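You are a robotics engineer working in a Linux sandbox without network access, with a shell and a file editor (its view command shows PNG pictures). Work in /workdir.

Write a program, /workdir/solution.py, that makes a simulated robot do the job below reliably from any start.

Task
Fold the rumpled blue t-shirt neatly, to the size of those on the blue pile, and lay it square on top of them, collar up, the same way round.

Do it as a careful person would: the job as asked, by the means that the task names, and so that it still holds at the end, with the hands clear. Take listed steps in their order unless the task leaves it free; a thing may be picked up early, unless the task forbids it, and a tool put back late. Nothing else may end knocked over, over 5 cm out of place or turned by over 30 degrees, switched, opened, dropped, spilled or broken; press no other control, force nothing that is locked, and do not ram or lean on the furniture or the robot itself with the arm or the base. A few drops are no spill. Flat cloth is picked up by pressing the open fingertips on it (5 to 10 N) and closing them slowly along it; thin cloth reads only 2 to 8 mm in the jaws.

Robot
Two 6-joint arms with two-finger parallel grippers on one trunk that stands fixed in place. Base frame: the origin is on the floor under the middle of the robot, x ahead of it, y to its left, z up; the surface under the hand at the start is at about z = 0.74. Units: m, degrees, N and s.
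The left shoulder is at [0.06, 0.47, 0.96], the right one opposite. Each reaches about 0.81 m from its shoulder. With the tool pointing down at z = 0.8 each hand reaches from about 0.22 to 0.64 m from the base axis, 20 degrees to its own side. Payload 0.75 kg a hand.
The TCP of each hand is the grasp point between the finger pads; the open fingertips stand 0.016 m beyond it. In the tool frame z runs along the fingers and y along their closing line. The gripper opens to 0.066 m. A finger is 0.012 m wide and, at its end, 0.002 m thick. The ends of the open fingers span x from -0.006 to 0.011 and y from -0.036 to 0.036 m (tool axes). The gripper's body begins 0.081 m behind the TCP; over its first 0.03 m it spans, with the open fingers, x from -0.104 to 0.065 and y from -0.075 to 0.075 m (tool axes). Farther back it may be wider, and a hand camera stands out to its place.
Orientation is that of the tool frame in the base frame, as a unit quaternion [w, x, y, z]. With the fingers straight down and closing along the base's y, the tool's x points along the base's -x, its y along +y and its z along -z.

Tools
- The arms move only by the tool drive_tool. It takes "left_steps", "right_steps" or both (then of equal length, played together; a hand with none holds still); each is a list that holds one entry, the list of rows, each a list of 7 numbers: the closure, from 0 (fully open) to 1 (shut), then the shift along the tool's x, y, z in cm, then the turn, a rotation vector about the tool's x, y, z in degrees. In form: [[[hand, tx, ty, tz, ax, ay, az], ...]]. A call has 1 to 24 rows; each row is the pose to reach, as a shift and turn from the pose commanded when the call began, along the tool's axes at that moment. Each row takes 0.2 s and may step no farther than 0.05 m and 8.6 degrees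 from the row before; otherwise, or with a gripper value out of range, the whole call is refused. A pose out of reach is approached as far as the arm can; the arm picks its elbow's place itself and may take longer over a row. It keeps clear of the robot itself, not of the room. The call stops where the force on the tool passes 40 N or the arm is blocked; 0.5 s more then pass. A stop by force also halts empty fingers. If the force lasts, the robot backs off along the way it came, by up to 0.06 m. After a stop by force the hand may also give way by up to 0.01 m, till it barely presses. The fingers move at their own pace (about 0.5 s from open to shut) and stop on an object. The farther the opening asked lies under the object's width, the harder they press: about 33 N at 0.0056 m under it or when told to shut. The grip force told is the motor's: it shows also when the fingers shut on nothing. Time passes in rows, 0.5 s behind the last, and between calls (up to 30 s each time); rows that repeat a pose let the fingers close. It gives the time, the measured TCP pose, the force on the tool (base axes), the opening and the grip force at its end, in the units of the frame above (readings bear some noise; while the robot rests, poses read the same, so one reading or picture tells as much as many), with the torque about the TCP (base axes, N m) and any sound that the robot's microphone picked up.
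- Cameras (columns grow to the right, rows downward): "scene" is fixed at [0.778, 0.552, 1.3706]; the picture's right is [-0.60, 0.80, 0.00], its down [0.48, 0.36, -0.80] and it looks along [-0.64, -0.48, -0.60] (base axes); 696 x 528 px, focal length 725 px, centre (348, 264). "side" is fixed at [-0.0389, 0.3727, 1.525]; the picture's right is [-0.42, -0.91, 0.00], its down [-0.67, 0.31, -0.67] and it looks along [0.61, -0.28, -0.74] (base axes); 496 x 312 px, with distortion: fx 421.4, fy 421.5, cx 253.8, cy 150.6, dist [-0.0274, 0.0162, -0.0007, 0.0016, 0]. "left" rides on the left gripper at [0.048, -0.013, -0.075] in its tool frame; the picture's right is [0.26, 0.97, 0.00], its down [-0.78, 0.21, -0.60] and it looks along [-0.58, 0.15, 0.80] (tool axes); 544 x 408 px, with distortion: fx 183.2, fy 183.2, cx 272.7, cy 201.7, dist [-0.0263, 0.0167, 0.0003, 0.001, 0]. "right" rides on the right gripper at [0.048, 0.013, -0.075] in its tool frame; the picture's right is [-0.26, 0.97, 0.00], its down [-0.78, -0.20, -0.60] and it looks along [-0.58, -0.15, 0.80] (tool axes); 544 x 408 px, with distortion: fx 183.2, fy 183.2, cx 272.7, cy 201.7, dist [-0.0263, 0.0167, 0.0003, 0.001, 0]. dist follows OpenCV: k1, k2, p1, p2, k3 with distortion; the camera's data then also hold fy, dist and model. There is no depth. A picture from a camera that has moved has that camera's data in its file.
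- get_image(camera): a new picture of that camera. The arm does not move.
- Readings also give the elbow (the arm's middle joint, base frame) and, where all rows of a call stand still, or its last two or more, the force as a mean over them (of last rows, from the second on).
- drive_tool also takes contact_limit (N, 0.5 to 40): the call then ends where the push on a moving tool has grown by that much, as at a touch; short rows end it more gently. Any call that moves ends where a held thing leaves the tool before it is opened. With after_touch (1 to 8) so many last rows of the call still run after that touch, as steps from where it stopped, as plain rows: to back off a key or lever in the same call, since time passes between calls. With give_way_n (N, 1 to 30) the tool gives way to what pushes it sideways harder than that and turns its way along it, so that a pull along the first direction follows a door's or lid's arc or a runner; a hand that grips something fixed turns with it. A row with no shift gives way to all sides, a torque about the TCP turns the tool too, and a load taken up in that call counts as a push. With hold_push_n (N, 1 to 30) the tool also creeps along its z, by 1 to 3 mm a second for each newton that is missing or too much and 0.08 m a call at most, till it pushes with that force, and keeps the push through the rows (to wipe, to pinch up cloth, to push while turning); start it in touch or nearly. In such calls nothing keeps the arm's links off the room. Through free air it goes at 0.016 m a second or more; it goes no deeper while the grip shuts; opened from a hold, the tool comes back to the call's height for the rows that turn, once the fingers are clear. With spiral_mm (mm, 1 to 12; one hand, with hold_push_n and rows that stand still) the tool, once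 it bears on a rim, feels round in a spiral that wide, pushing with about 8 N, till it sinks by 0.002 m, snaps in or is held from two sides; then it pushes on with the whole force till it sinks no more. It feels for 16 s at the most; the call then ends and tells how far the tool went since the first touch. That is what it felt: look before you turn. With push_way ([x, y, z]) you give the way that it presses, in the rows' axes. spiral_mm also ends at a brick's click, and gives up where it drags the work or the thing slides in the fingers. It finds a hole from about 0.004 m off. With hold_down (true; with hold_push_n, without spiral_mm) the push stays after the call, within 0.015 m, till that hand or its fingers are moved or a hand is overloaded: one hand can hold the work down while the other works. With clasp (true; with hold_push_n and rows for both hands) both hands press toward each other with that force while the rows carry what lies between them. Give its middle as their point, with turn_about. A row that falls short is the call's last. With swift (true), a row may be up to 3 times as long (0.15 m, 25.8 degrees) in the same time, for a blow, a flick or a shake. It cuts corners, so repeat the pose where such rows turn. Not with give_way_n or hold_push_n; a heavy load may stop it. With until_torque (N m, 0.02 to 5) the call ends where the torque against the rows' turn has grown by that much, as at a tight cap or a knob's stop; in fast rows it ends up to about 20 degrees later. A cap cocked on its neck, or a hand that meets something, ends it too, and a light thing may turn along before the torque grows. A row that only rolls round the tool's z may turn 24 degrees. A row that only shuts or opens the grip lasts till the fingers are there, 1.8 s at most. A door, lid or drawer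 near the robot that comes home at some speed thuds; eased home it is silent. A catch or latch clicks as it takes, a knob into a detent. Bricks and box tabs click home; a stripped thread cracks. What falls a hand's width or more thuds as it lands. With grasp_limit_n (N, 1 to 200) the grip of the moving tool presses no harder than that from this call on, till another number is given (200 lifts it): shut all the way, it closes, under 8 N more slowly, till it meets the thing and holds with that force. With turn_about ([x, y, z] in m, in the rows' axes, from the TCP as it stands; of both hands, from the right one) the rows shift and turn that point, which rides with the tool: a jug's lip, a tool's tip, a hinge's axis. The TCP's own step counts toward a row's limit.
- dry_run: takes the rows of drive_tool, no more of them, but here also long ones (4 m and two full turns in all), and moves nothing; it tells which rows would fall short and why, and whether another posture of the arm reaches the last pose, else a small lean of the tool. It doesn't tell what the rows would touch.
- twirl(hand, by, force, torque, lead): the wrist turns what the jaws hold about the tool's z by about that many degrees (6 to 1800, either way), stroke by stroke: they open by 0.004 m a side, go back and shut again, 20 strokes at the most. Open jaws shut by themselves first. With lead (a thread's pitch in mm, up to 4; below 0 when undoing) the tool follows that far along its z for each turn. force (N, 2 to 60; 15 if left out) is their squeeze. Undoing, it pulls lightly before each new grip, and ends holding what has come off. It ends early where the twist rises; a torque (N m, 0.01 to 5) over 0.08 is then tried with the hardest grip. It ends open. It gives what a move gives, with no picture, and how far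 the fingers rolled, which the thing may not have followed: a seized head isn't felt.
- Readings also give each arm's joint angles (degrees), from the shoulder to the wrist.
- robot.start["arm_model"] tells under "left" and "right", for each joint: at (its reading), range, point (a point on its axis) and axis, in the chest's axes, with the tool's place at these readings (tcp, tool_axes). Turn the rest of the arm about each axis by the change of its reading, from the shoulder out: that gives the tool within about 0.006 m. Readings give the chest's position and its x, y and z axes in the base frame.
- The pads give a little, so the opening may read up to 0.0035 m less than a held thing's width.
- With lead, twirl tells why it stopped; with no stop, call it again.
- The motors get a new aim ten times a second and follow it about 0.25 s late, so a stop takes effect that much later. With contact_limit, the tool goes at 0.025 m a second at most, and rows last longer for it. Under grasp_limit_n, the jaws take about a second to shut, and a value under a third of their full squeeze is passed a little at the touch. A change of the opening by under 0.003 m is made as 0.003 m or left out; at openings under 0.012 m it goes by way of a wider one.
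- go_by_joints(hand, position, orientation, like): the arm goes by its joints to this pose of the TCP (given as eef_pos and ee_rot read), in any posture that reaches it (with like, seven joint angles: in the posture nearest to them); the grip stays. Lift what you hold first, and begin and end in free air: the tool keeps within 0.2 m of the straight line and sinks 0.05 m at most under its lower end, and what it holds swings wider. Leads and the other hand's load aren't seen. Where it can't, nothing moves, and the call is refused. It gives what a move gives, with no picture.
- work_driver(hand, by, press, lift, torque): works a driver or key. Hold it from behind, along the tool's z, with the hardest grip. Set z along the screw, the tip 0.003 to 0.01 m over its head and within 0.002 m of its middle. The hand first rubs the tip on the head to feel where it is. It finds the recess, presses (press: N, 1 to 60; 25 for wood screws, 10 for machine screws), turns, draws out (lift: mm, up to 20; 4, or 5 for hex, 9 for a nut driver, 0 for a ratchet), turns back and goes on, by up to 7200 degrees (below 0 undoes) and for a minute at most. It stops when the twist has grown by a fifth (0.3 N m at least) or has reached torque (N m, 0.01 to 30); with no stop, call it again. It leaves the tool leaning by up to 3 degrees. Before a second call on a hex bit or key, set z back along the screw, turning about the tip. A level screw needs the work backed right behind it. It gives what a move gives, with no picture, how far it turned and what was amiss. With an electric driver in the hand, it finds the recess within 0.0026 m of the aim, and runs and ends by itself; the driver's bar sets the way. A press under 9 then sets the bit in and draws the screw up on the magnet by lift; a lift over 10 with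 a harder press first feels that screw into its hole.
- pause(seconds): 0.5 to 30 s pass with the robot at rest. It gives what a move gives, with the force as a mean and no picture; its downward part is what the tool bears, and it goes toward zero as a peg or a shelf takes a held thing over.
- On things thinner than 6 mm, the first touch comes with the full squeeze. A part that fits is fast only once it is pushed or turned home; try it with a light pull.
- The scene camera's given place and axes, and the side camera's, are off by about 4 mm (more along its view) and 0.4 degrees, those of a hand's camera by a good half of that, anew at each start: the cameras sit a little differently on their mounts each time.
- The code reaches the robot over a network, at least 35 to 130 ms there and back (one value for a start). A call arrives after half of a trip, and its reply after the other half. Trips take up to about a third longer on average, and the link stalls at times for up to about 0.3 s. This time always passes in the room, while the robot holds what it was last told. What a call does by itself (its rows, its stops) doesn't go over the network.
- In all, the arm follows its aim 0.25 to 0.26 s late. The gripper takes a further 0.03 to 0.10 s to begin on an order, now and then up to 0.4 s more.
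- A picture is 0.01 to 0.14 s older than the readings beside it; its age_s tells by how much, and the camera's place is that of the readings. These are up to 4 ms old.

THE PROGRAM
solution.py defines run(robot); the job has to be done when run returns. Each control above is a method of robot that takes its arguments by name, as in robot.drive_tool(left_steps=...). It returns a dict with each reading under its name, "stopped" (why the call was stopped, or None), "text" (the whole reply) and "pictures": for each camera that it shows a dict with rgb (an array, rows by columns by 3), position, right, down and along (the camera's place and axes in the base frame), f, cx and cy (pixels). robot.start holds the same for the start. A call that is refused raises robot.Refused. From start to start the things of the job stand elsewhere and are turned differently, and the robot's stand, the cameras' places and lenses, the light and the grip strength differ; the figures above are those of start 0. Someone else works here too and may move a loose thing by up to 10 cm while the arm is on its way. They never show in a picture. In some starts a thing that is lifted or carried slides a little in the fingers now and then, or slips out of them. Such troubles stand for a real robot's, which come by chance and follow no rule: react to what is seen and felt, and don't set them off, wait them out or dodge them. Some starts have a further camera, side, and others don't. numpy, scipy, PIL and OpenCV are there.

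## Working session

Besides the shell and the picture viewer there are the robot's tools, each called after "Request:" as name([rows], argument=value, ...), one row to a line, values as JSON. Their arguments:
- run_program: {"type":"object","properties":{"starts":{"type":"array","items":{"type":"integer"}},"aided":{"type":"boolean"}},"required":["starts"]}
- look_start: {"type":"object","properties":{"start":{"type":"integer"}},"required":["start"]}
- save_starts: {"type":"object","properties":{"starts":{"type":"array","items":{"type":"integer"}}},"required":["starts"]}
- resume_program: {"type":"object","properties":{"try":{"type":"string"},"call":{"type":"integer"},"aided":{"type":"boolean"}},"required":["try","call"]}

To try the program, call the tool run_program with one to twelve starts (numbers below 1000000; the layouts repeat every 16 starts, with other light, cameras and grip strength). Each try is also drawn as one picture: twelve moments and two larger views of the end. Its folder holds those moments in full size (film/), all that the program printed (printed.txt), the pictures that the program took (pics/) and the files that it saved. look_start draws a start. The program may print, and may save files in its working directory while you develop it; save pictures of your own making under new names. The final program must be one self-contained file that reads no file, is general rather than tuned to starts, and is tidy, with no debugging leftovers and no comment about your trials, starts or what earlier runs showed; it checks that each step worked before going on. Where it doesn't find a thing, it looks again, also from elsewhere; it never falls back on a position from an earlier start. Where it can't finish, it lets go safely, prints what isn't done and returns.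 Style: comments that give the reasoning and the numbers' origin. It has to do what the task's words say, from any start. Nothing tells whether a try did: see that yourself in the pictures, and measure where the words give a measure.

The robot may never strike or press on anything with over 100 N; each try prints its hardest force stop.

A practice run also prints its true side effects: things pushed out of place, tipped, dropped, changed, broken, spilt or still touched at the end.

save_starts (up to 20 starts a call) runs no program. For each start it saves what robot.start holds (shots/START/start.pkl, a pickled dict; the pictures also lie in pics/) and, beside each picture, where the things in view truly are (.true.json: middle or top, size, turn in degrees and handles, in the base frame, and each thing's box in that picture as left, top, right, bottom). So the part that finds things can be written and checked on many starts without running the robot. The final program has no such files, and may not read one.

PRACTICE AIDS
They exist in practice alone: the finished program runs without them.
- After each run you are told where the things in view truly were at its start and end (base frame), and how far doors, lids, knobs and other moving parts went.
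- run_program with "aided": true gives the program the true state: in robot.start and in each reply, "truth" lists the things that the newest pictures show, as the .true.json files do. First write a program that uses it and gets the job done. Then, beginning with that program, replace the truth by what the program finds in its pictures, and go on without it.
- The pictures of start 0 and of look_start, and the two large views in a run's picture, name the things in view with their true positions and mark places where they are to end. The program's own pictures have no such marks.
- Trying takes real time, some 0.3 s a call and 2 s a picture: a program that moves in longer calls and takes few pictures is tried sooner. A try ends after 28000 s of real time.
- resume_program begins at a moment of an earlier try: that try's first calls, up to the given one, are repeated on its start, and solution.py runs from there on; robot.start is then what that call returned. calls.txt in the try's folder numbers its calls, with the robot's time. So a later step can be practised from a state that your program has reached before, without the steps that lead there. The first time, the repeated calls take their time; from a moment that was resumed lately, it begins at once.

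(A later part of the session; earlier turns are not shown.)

View /workdir/dev/v.png

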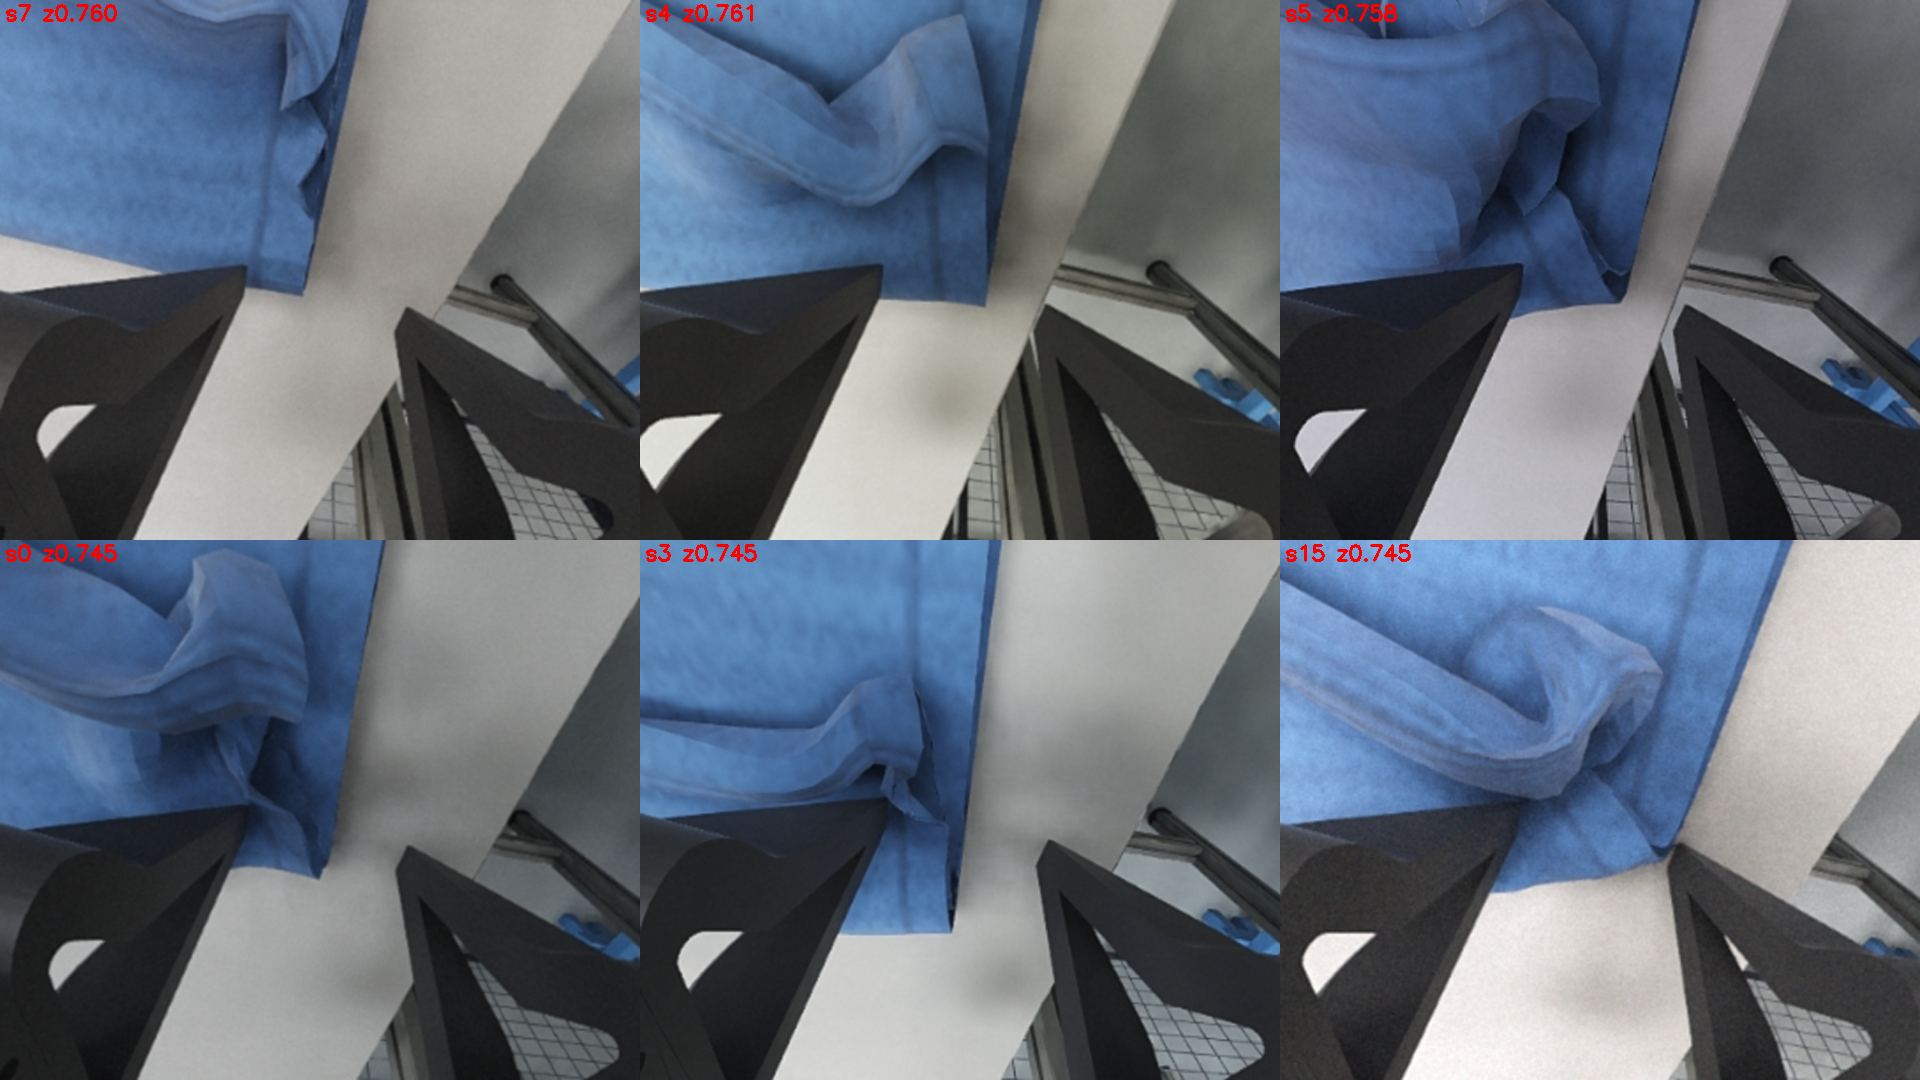

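```bash
cd /workdir; ls; ls dev; wc -l dev/*.py; cat dev/build.sh; cat dev/lib3.py
```

```text
dev
pics
runs
shots
solution.py
start0
build.sh
e1.py
e2.py
e3.py
e4.py
e5.py
e6.py
e7.py
e8.py
ev.py
ev2.py
ev3.py
feat.py
fin.py
geo.py
grip0.py
lib0.py
lib1.py
lib2.py
lib3.py
m0.png
m1.png
m2.png
m3.png
mock.py
mont.py
mos.py
multi.py
pile.py
push.py
see.py
seq.py
shape.py
sheet.py
tab.py
tv.py
v.png
v2.png
zoom.py
    23 dev/e1.py
    22 dev/e2.py
    26 dev/e3.py
    42 dev/e4.py
   155 dev/e5.py
   186 dev/e6.py
   143 dev/e7.py
    22 dev/e8.py
    39 dev/ev.py
    27 dev/ev2.py
     7 dev/ev3.py
    53 dev/feat.py
    19 dev/fin.py
    27 dev/geo.py
    14 dev/grip0.py
    68 dev/lib0.py
   131 dev/lib1.py
   144 dev/lib2.py
   145 dev/lib3.py
    41 dev/mock.py
    24 dev/mont.py
    15 dev/mos.py
    10 dev/multi.py
    12 dev/pile.py
    81 dev/push.py
   168 dev/see.py
    17 dev/seq.py
    81 dev/shape.py
    12 dev/sheet.py
    18 dev/tab.py
    11 dev/tv.py
    17 dev/zoom.py
  1800 total
cd /workdir/dev; cat lib3.py see.py shape.py feat.py push.py $1 > ../solution.py
import numpy as np, cv2, time, json, pickle
from scipy.spatial.transform import Rotation as Rot
_F=None
def say(*a):
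    open('dbg.txt','a').write(' '.join(map(str,a))+'\n')
SH={'left':np.array([0.06,0.47,0.96]),'right':np.array([0.06,-0.47,0.96])}
DOWN=np.array([[-1,0,0],[0,1,0],[0,0,-1.]])
ZT=0.74
def q2R(q): return Rot.from_quat([q[1],q[2],q[3],q[0]]).as_matrix()
def R2q(R):
    q=Rot.from_matrix(R).as_quat(); return [float(q[3]),float(q[0]),float(q[1]),float(q[2])]
def rv(v): return Rot.from_rotvec(np.radians(v)).as_matrix()
def logR(R): return np.degrees(Rot.from_matrix(R).as_rotvec())
def ori(yaw=0,lean=0,toward=None):
    t=np.radians(yaw if toward is None else toward)
    return rv(lean*np.array([np.sin(t),-np.cos(t),0]))@rv([0,0,yaw])@DOWN
def azim(h,p): return float(np.degrees(np.arctan2(p[1]-SH[h][1],p[0]-SH[h][0])))
def slack(h,tip,R):
    """>0 reachable; in degrees-ish"""
    d=np.array(tip)-0.216*R[:,2]-SH[h]; r=np.hypot(d[0],d[1]); D=np.linalg.norm(d)
    if D>0.6: return (0.6-D)*500
    a=np.arccos((0.306**2+D*D-0.09)/(2*0.306*D)); up=np.arctan2(r,d[2])-a
    e=0.306*np.array([np.sin(up)*d[0]/r,np.sin(up)*d[1]/r,np.cos(up)]); f=(d-e)/0.3
    pitch=np.degrees(np.arccos(np.clip(f@R[:,2],-1,1)))
    return min((0.6-D)*500,81.3-np.degrees(up),126-pitch)
def auto(h,tip,yaw,flat=False,lo=0,need=6):
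    best=None; az=azim(h,tip)
    tw=az if not flat else (yaw if np.cos(np.radians(az-yaw))>0 else yaw+180)
    for l in np.arange(lo,48 if flat else 110,1.):
        R=ori(yaw,l,tw); s=slack(h,tip,R)
        if s>=need: return R
        if best is None or s>best[0]: best=(s,R)
    if best[0]<0: say('   !! reach',h,np.round(tip,3),round(best[0],1))
    return best[1]
def fit(h,tip,R,need=5):
    t=np.radians(azim(h,tip)); ax=np.array([np.sin(t),-np.cos(t),0])
    c=[rv(l*ax)@R for l in range(0,110)]; sl=[min(need,slack(h,tip,x)) for x in c]
    return c[int(np.argmax(sl))]
class Bot:
    def __init__(s,robot):
        s.r=robot; s.last=robot.start; s.log=[]; s.grip={h:(0. if s.last[h+'_gripper_width']>0.06 else 1. if s.last[h+'_grasp_force']>10 else 1-s.last[h+'_gripper_width']/0.066) for h in SH}
        s.cmd={h:s.pose(h) for h in SH}; s.t0=time.time(); s.n=0; s.yaw={h:0. for h in SH}; s.truth=None; s.see(s.last)
    def see(s,rep):
        for t in rep.get('truth',[]):
            if t['name']=='blue t-shirt': s.truth=t
    def pose(s,h):
        R=q2R(s.last[h+'_ee_rot']); return np.array(s.last[h+'_eef_pos'],float)+0.016*R[:,2],R
    def note(s,name,rep,v=True):
        s.n+=1
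        if 'left_eef_pos' in rep: s.last=rep
        s.log.append((s.n,name,{k:v for k,v in rep.items() if k!='pictures'},{h:(s.cmd[h][0].copy(),s.cmd[h][1].copy()) for h in SH}))
        pickle.dump(s.log,open('log.pkl','wb'))
        if v:
            o=f"[{s.n} {name} t={rep.get('t')} real={time.time()-s.t0:.0f}] {(rep.get('stopped') or '')[:70]}"
            for h in SH:
                p,R=s.pose(h)
                o+=f"\n    {h[0]} {p.round(3)} off {((p-s.cmd[h][0])*1000).round(0)} F{np.round(s.last[h+'_contact_force'])} w{s.last[h+'_gripper_width']} "+' '.join(v[:80] for k,v in rep.items() if k.startswith(h+' hand'))
            say(o)
        return rep
    def joints(s,h,p,R,**k):
        rep=s.r.go_by_joints(hand=h,position=[float(x) for x in np.array(p)-0.016*R[:,2]],orientation=R2q(R),**k); s.cmd[h]=(np.array(p,float),R)
        return s.note('joints',rep)
    def rows(s,paths,name='rows',again=True,**k):
        n=max(len(v) for v in paths.values())
        for i in range(0,n,24):
            a={}
            for h,v in paths.items():
                p0,R0=s.cmd[h]; seg=v[i:i+24]
                w=min(seg,key=lambda r:slack(h,r[0],r[1]))
                if slack(h,w[0],w[1])<1.5: say('   !! slack',name,h,np.round(w[0],3),round(slack(h,w[0],w[1]),1))
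                a[h+'_steps']=[[[float(np.clip(g,0,1)),*map(float,R0.T@(np.array(p)-0.016*R[:,2]-p0+0.016*R0[:,2])*100),*map(float,logR(R0.T@R))] for p,R,g in seg]]
                s.cmd[h]=(np.array(seg[-1][0],float),seg[-1][1]); s.grip[h]=seg[-1][2]
            rep=s.note(name,s.r.drive_tool(**a,**k))
            if rep['stopped'] or any(k.startswith(h+' hand') for k in rep for h in SH):
                for h in paths: s.cmd[h]=s.pose(h)
                if rep['stopped']: break
                if again and 'hold_push_n' not in k:
                    say('   again'); last={h:v[min(i+23,len(v)-1)] for h,v in paths.items()}
                    s.rows(s.plan(last),name+'*',again=False)
        return rep
    def plan(s,tg,step=0.04,turn=8,n=1,cur=None):
        """tg: hand -> list of (tip,R or yaw,grip); None keeps"""
        tg={h:(v if isinstance(v,list) else [v]) for h,v in tg.items()}
        cur=cur or {h:(*s.cmd[h],s.grip[h]) for h in tg}; paths={h:[] for h in tg}
        for i in range(len(next(iter(tg.values())))):
            nx={}
            for h in tg:
                w=tg[h][i]; p=cur[h][0] if w[0] is None else np.array(w[0],float)
                R=(cur[h][1] if w[0] is None else fit(h,p,cur[h][1])) if len(w)<2 or w[1] is None else auto(h,p,w[1]) if np.isscalar(w[1]) else w[1]
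                nx[h]=(p,R,w[2] if len(w)>2 else cur[h][2])
            st=step[i] if isinstance(step,list) else step; nn=n[i] if isinstance(n,list) else n
            m=max([nn]+[int(np.ceil(max(np.linalg.norm(nx[h][0]-cur[h][0])/st,np.linalg.norm(logR(cur[h][1].T@nx[h][1]))/turn))) for h in tg])
            for h in tg:
                d=logR(cur[h][1].T@nx[h][1])
                for j in range(1,m+1):
                    u=j/m; paths[h].append((cur[h][0]+(nx[h][0]-cur[h][0])*u,cur[h][1]@rv(d*u),cur[h][2]+(nx[h][2]-cur[h][2])*u))
            cur=nx
        return paths
    def move(s,step=0.045,turn=8,name='move',n=1,kw={},**tg):
        return s.rows(s.plan(tg,step,turn,n),name,**kw)
    def pic(s,*cams):
        out=[]
        for c in cams:
            try: rep=s.r.get_image(camera=c)
            except s.r.Refused: continue
            s.note('pic '+c,rep,False); out.append(rep['pictures'][c]); s.see(rep)
        t=s.truth
        if t: say('   pic',s.n,cams,t['own_corners'],t['neck'],t['lies_open'],t['top_z'],{k:v for k,v in t.items() if k not in('name','centre','corners','top_z','own_corners','lies_open','neck','box')})
        return out
    def pinch(s,z=ZT,force=6,hover=0.05,**tg):
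        """tg: hand=(xy,yaw or R,gap)"""
        R={h:auto(h,[*v[0][:2],z-0.015],v[1],True,need=3) if np.isscalar(v[1]) else v[1] for h,v in tg.items()}
        P={h:np.array([*v[0][:2],z]) for h,v in tg.items()}; G={h:1-v[2]/0.066 for h,v in tg.items()}
        say('   pinch',{h:(P[h].round(3).tolist(),round(np.degrees(np.arccos(min(1,-R[h][2,2]))))) for h in tg})
        s.move(name='over',step=[0.045,0.025],**{h:[(P[h]+[0,0,hover+0.04],R[h],G[h]),(P[h]+[0,0,hover-0.01],R[h],G[h])] for h in tg})
        e={h:np.clip(s.pose(h)[0]-s.cmd[h][0],-0.03,0.03) for h in tg}
        s.move(name='down',step=0.02,**{h:[(P[h]-e[h]+[0,0,0.006],R[h],G[h])] for h in tg})
        s.pic(*tg)
        way=np.mean([R[h].T@[0,0,-1] for h in tg],0); way/=np.linalg.norm(way)
        s.move(name='shut',n=[5,2],kw=dict(hold_push_n=force,push_way=[float(x) for x in way]),**{h:[(None,None,G[h]),(None,None,1)] for h in tg})
        for h in tg:
            s.cmd[h]=(np.array([*s.cmd[h][0][:2],s.pose(h)[0][2]-0.014]),R[h])
        if s.last['stopped']:
            s.move(name='shut2',**{h:(None,None,1) for h in tg})
    def look(s,fixed=False,k=(0,1),hands=('left','right')):
        out=[]
        for n,i in enumerate(k):
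            w={h:[(q[0],ori(q[1],q[2],q[3]),1)] for h,q in zip(('left','right'),LOOKS[i])}
            if n==0:
                for h in w:
                    p=np.array([*s.cmd[h][0][:2],max(s.cmd[h][0][2],0.88)])
                    w[h].insert(0,(p,None,s.grip[h]))
            s.move(name='look',**w)
            if n==0:
                for h in SH: s.cmd[h]=(s.pose(h)[0]+[0,0,0.008],s.cmd[h][1])
            out+=[View(p,s.last[h+'_eef_pos']) for h,p in zip(hands,s.pic(*hands))]
        if fixed: s.pic('side','scene')
        return out
LOOKS=[(([0.36,0.33,1.13],-15,0,0),([0.36,-0.14,1.10],15,5,50)),(([0.45,0.30,1.20],-15,20,0),([0.45,-0.14,1.18],15,24,25))]
def frame0(t):
    a,b=np.array([0.5,0.479]),np.array([0.412,-0.069]); A,B=np.array(t['own_corners'][1][:2]),np.array(t['own_corners'][2][:2])
    ang=np.arctan2(*(B-A)[::-1])-np.arctan2(*(b-a)[::-1]); M=np.array([[np.cos(ang),-np.sin(ang)],[np.sin(ang),np.cos(ang)]])
    return (lambda p:A+M@(np.array(p)-a)),np.degrees(ang)
LAY={(0.421,0.17):0,(0.511,0.127):1,(0.435,0.129):2,(0.518,0.148):3,(0.484,0.123):4,(0.469,0.175):5,(0.425,0.115):6,(0.508,0.148):7,(0.431,0.142):8,(0.49,0.09):9,(0.526,0.106):10,(0.498,0.093):11,(0.527,0.095):12,(0.513,0.12):13,(0.515,0.119):14,(0.491,0.186):15}
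def layout(t): return LAY[min(LAY,key=lambda k:np.hypot(k[0]-t['centre'][0],k[1]-t['centre'][1]))]
```

```bash
cd /workdir; cat dev/see.py dev/shape.py dev/feat.py
```

```text
import numpy as np, cv2
from scipy import ndimage
from scipy.optimize import least_squares
from scipy.spatial.transform import Rotation

TABLE_Z = 0.74
CELL = 0.002
GRID_X = np.arange(0.10, 1.00, CELL)
GRID_Y = np.arange(-0.64, 0.80, CELL)


def turn(rotvec_deg):
    return Rotation.from_rotvec(np.radians(rotvec_deg)).as_matrix()


class View:
    """One picture with its camera, sorted into blue, yellow and hidden pixels."""

    def __init__(self, picture, pivot=None):
        self.rgb = cv2.GaussianBlur(picture['rgb'].astype(np.float32), (0, 0), 0.8) + 1
        self.place = np.array(picture['position'], float)
        self.axes = np.array([picture['right'], picture['down'], picture['along']], float).T
        self.lens = np.array([[picture['f'], 0, picture['cx']],
                              [0, picture.get('fy', picture['f']), picture['cy']], [0, 0, 1]], float)
        self.dist = np.array(picture.get('dist', [0] * 5), float)
        self.pivot = self.place if pivot is None else np.array(pivot, float)
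        self.on_hand = pivot is not None
        self.error = np.zeros(3)
        self.sort_pixels()

    def pose(self, error=None):
        fix = turn(self.error if error is None else error)
        return self.pivot + fix @ (self.place - self.pivot), fix @ self.axes

    def rays(self, pixels):
        flat = cv2.undistortPoints(np.array(pixels, np.float64).reshape(-1, 1, 2), self.lens, self.dist)[:, 0]
        return np.c_[flat, np.ones(len(flat))]

    def on_plane(self, rays, z, error=None):
        place, axes = self.pose(error)
        way = rays @ axes.T
        return place[:2] + way[:, :2] * ((z - place[2]) / np.minimum(way[:, 2], -1e-3))[:, None]

    def project(self, points):
        place, axes = self.pose()
        q = (np.asarray(points, float) - place) @ axes
        x, y = (q[..., i] / np.maximum(q[..., 2], 1e-6) for i in (0, 1))
        r2 = np.minimum(x * x + y * y, 5)
        k1, k2, p1, p2, k3 = self.dist
        k = 1 + r2 * (k1 + r2 * (k2 + r2 * k3))
        u = (x * k + 2 * p1 * x * y + p2 * (r2 + 2 * x * x)) * self.lens[0, 0] + self.lens[0, 2]
        v = (y * k + p1 * (r2 + 2 * y * y) + 2 * p2 * x * y) * self.lens[1, 1] + self.lens[1, 2]
        return np.where((r2 < 5)[..., None], np.stack([u, v], -1), -99).astype(np.float32)

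    def sample(self, image, points):
        pixels = self.project(points)
        return cv2.remap(image.astype(np.float32), pixels[..., 0], pixels[..., 1], cv2.INTER_LINEAR)

    def sort_pixels(self):
        x, y = np.meshgrid(np.arange(0.3, 0.85, 0.01), np.arange(-0.45, 0.55, 0.01))
        seen = self.sample(self.rgb, np.stack([x, y, np.full_like(x, TABLE_Z)], -1)).reshape(-1, 3)
        seen = seen[seen.min(1) > 0.5]
        seen = seen if len(seen) else self.rgb.reshape(-1, 3)
        level = seen.min(1)
        self.white = np.median(seen[level >= 0.85 * np.percentile(level, 95)], 0)
        red, green, blue = np.moveaxis(self.rgb / self.white, -1, 0)
        self.light = (red + green + blue) / 3
        self.blueness = (blue - red) / (blue + red)
        self.yellow = ((red - blue) / (red + blue) > 0.15) & (green > 0.6)
        self.hidden = np.zeros(red.shape, bool)
        if self.on_hand:
            dark = (blue < 0.42) & ((self.blueness < 0.22) | (blue < 0.2))
            dark = ndimage.binary_opening(dark, np.ones((5, 5)))
            u, v = np.meshgrid(np.arange(red.shape[1]), np.arange(red.shape[0]))
            side = np.abs(u - self.lens[0, 2]) / self.lens[0, 0]
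            down = (v - self.lens[1, 2]) / self.lens[1, 1]
            dark &= down > np.maximum(-0.32 + 0.2 * side, 2.0 * (side - 0.95))
            self.hidden = ndimage.binary_dilation(np.maximum.accumulate(dark, 0), iterations=4)
        self.cloth = ((self.blueness > 0.15) | self.yellow) & ~self.hidden

    def table_edges(self):
        """Rays to the pixels on each straight table edge: {(axis, outward sign): rays}."""
        level = np.log(cv2.GaussianBlur(self.light, (0, 0), 1.0))
        du, dv = (cv2.Sobel(level, cv2.CV_32F, *d) / 8 for d in ((1, 0), (0, 1)))
        slope = np.hypot(du, dv)
        taken = ndimage.binary_dilation(self.cloth, iterations=4) | self.hidden
        plain = (np.abs(self.blueness) < 0.08) & (self.light > 0.6) & ~taken
        limit = max(0.008, 3.5 * np.median(slope[plain & (self.light > 0.85)]))
        labels, _ = ndimage.label(ndimage.binary_opening(plain & (slope < limit), np.ones((3, 3))))
        x, y = np.meshgrid(np.arange(0.38, 0.8, 0.01), np.arange(-0.4, 0.5, 0.01))
        u, v = self.project(np.stack([x, y, np.full_like(x, TABLE_Z)], -1)).reshape(-1, 2).astype(int).T
        inside = (u >= 0) & (v >= 0) & (u < level.shape[1]) & (v < level.shape[0])
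        votes = np.bincount(labels[v[inside], u[inside]], minlength=1)
        top = np.isin(labels, [i for i in np.nonzero(votes >= 8)[0] if i])
        v, u = np.nonzero((slope > limit) & ~taken & ndimage.binary_dilation(top, iterations=7))
        pixels = np.c_[u, v].astype(float)
        inward = np.c_[du[v, u], dv[v, u]] / slope[v, u][:, None]
        at = lambda image, step: ndimage.map_coordinates(image, (pixels + step * inward)[:, ::-1].T, order=1)
        ahead, here, behind = at(slope, 1), slope[v, u], at(slope, -1)
        keep = (here > ahead) & (here >= behind) & (np.maximum(at(top * 1.0, 5), at(top * 1.0, 8)) > 0.5)
        pixels = pixels + inward * (0.5 * (ahead - behind) / np.maximum(2 * here - ahead - behind, 1e-9))[:, None]
        pixels, inward = pixels[keep], inward[keep]
        if len(pixels) < 30:
            return {}
        rays = self.rays(pixels)
        spot = self.on_plane(rays, TABLE_Z)
        along = self.on_plane(self.rays(pixels + inward[:, ::-1] * [1, -1]), TABLE_Z) - spot
        normal = along[:, ::-1] * [1, -1] / (np.linalg.norm(along, axis=1)[:, None] + 1e-9)
        normal *= np.sign(np.sum(normal * (spot - self.on_plane(self.rays(pixels + inward), TABLE_Z)), 1))[:, None]
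        edges, rng = {}, np.random.default_rng(0)
        for axis, sign, low, high in ((0, -1, 0.1, 0.42), (0, 1, 0.72, 1.3), (1, -1, -0.95, -0.35), (1, 1, 0.45, 1.0)):
            chosen = (sign * normal[:, axis] > 0.9) & (spot[:, axis] > low) & (spot[:, axis] < high)
            if chosen.sum() < 30:
                continue
            r = rays[chosen]
            lines = np.cross(*r[rng.integers(len(r), size=(2, 300))])
            lines /= np.linalg.norm(lines[:, :2], axis=1)[:, None] + 1e-12
            near = (np.abs(lines @ r.T) * self.lens[0, 0] < 0.8) & (np.abs(lines).sum(1) > 0.5)[:, None]
            best = near[np.argmax(near.sum(1))]
            if best.sum() >= 30:
                edges[axis, sign] = r[best]
        return edges


def calibrate(views, table):
    """Turns each view so that the table's edges come out square; refines `table` where it is empty."""
    edges = [view.table_edges() for view in views]
    sides = sorted({side for found in edges for side in found} - set(table))

    def misfit(values, index, side):
        view, rays = views[index], edges[index][side][::3]
        where = table[side] if side in table else values[3 * len(views) + sides.index(side)]
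        place, axes = view.pose(values[3 * index:3 * index + 3])
        point = np.array([where, where, TABLE_Z]) - place
        line = np.cross(point, np.eye(3)[1 - side[0]]) @ axes
        return rays @ line / np.linalg.norm(line[:2]) * view.lens[0, 0]

    pairs = [(i, side) for i, found in enumerate(edges) for side in found]
    values = np.r_[np.zeros(3 * len(views)),
                   [np.median(np.concatenate([v.on_plane(e[side], TABLE_Z)[:, side[0]]
                                              for v, e in zip(views, edges) if side in e])) for side in sides]]
    spread = np.repeat([3.0 if view.on_hand else 0.1 for view in views], 3)
    while True:
        fit = least_squares(lambda x: np.concatenate([x[:len(spread)] / spread] + [misfit(x, *p) for p in pairs]),
                            values, loss='soft_l1')
        rms = [np.sqrt(np.mean(misfit(fit.x, *p) ** 2)) for p in pairs]
        if not pairs or max(rms) < 3:
            break
        pairs.pop(int(np.argmax(rms)))
    for i, view in enumerate(views):
        view.error = fit.x[3 * i:3 * i + 3]
        view.edges = {side: (len(edges[i][side]), round(r, 1)) for (k, side), r in zip(pairs, rms) if k == i}
        view.all_edges = edges[i]
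    table.update(zip(sides, fit.x[3 * len(views):]))


def mosaic(views, z, what='cloth'):
    x, y = np.meshgrid(GRID_X, GRID_Y, indexing='ij')
    points = np.stack([x, y, np.full_like(x, z)], -1)
    total, weight = 0, 1e-9
    for view in views:
        way = points - view.pose()[0]
        valid = view.sample(~view.hidden, points) > 0.99
        w = valid * (way[..., 2] ** 2 / np.sum(way ** 2, -1)) ** 3 * np.clip(ndimage.distance_transform_edt(valid) / 10, 0, 1)
        image = view.sample(getattr(view, what), points)
        w = w[..., None] if image.ndim == 3 else w
        total, weight = total + w * image, weight + w
    return total / weight


def unit(degrees):
    return np.array([np.cos(np.radians(degrees)), np.sin(np.radians(degrees))])


def heading(vector):
    return float(np.degrees(np.arctan2(vector[1], vector[0])))


def cells(mask):
    i, j = np.nonzero(mask)
    return np.c_[GRID_X[i], GRID_Y[j]]


def outline(mask):
    contours, _ = cv2.findContours(mask.astype(np.uint8), cv2.RETR_EXTERNAL, cv2.CHAIN_APPROX_NONE)
    j, i = max(contours, key=cv2.contourArea)[:, 0].T
    return np.c_[GRID_X[i], GRID_Y[j]]


def patches(mask, least=0.02):
    labels, count = ndimage.label(ndimage.binary_fill_holes(ndimage.binary_opening(mask, iterations=2)))
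    sizes = np.bincount(labels.ravel()) * CELL ** 2
    return [labels == i for i in np.argsort(-sizes) if i and sizes[i] > least]


def extreme(points, way):
    reach = points @ way
    return points[reach > reach.max() - 0.002].mean(0)


def border(points, along, out, start, end):
    """Straight line out = slope * along + offset through the outermost points between start and end."""
    a, o = points @ along, points @ out
    steps = np.arange(start, end, 0.005)
    rim = np.array([(s, o[np.abs(a - s) < 0.003].max()) for s in steps if (np.abs(a - s) < 0.003).any()])
    i, j = np.triu_indices(len(rim), len(rim) // 3)
    slope = np.median((rim[j, 1] - rim[i, 1]) / (rim[j, 0] - rim[i, 0]))
    return np.array([slope, np.median(rim[:, 1] - slope * rim[:, 0])])


class Oblong:
    """A folded shirt's outline; `up` points to the collar, `left` to the left of that."""

    def __init__(self, mask, guess):
        self.points = outline(mask)
        self.area = mask.sum() * CELL ** 2
        angle = cv2.minAreaRect(self.points.astype(np.float32))[2]
        self.angle = guess + (angle - guess + 45) % 90 - 45
        for _ in range(2):
            self.fit()
            self.angle += np.degrees(self.left_edge[0] - self.right_edge[0]) / 2
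        self.fit()

    def fit(self):
        self.up, self.left = unit(self.angle), unit(self.angle + 90)
        a, b = self.points @ self.up, self.points @ self.left
        start, end = a.min() + 0.04, a.max() - 0.06
        self.left_edge = border(self.points, self.up, self.left, start, end)
        self.right_edge = border(self.points, self.up, -self.left, start, end)
        self.foot_edge = border(self.points, self.left, -self.up, b.min() + 0.04, b.max() - 0.04)
        half = (start + end) / 2
        left, right = np.polyval(self.left_edge, half), -np.polyval(self.right_edge, half)
        self.width, self.axis = left - right, (left + right) / 2
        self.foot = -np.polyval(self.foot_edge, self.axis)
        self.length = a.max() - self.foot
        self.centre = self.at(self.length / 2, 0)

    def at(self, up, left):
        return (self.foot + up) * self.up + (self.axis + left) * self.left

    def side(self, sign, up):
        """The point of the left (+1) or right (-1) edge that far from the foot."""
        near = self.points[np.abs(self.points @ self.up - self.foot - up) < 0.012]
        return self.at(up, sign * (near @ self.left * sign).max() - self.axis)


def on_table(table, beyond=0.01):
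    x, y = np.meshgrid(GRID_X, GRID_Y, indexing='ij')
    return (x > table[0, -1] - beyond) & (x < table[0, 1] - 0.03) & (y > table[1, -1] - beyond) & (y < table[1, 1] + beyond)


def grid():
    return np.meshgrid(GRID_X, GRID_Y, indexing='ij')


def find_pile(views, table):
    mask = mosaic(views[1::2], 0.768) * on_table(table) > 0.5
    printed = mosaic(views[1::2], 0.768, 'yellow') > 0.5
    return Oblong(max(patches(mask), key=lambda p: (p & printed).sum()), 0)


def find_shirt(views, table, pile, z):
    x, y = grid()
    clear = x * pile.left[0] + y * pile.left[1] > pile.axis + pile.width / 2 + 0.012
    return patches((mosaic(views, z) * on_table(table) > 0.5) & clear)[0]


def rumpled_marks(mask):
    rim = outline(mask)
    along = np.linalg.eigh(np.cov(cells(mask).T))[1][:, 1]
    along *= np.sign(along[1])
    far = np.array([along[1], -along[0]])
    slope = border(rim, along, far, (rim @ along).min() + 0.05, (rim @ along).max() - 0.05)[0]
    yaw = heading(far) - np.degrees(np.arctan(slope)) - 2.2
    return yaw, extreme(rim, unit(yaw + 32)), extreme(rim, unit(yaw - 123)), extreme(rim, unit(yaw - 43))


class Spread:
    """The shirt face down, far flap folded: u runs away from the robot, v from the hem to the neck."""

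    def __init__(self, mask):
        self.rim = rim = outline(mask)
        self.yaw = 0
        for _ in range(3):
            u, v = unit(self.yaw), unit(self.yaw - 90)
            foot = (rim @ v).min()
            side = border(rim, v, -u, foot + 0.04, foot + 0.33)
            near = -np.polyval(side, foot)
            hem = border(rim, u, -v, near + 0.02, near + 0.24)
            self.corner = near * u - np.polyval(hem, near) * v
            self.neck = extreme(rim[(rim - self.corner) @ u < 0.25], unit(self.yaw - 100))
            self.yaw = heading(self.neck - self.corner) + 90 - np.degrees(np.arctan2(0.172, 0.666))
        self.u, self.v = unit(self.yaw), unit(self.yaw - 90)
        self.origin = self.corner + 0.25 * self.u
        self.own = (rim - self.origin) @ np.array([self.u, self.v]).T
        self.far = border(rim - self.origin, self.v, self.u, 0.04, 0.58)

    def at(self, u, v):
        return self.origin + u * self.u + v * self.v

    def top(self, u):
        return self.own[np.abs(self.own[:, 0] - u) < 0.004, 1].max()
```

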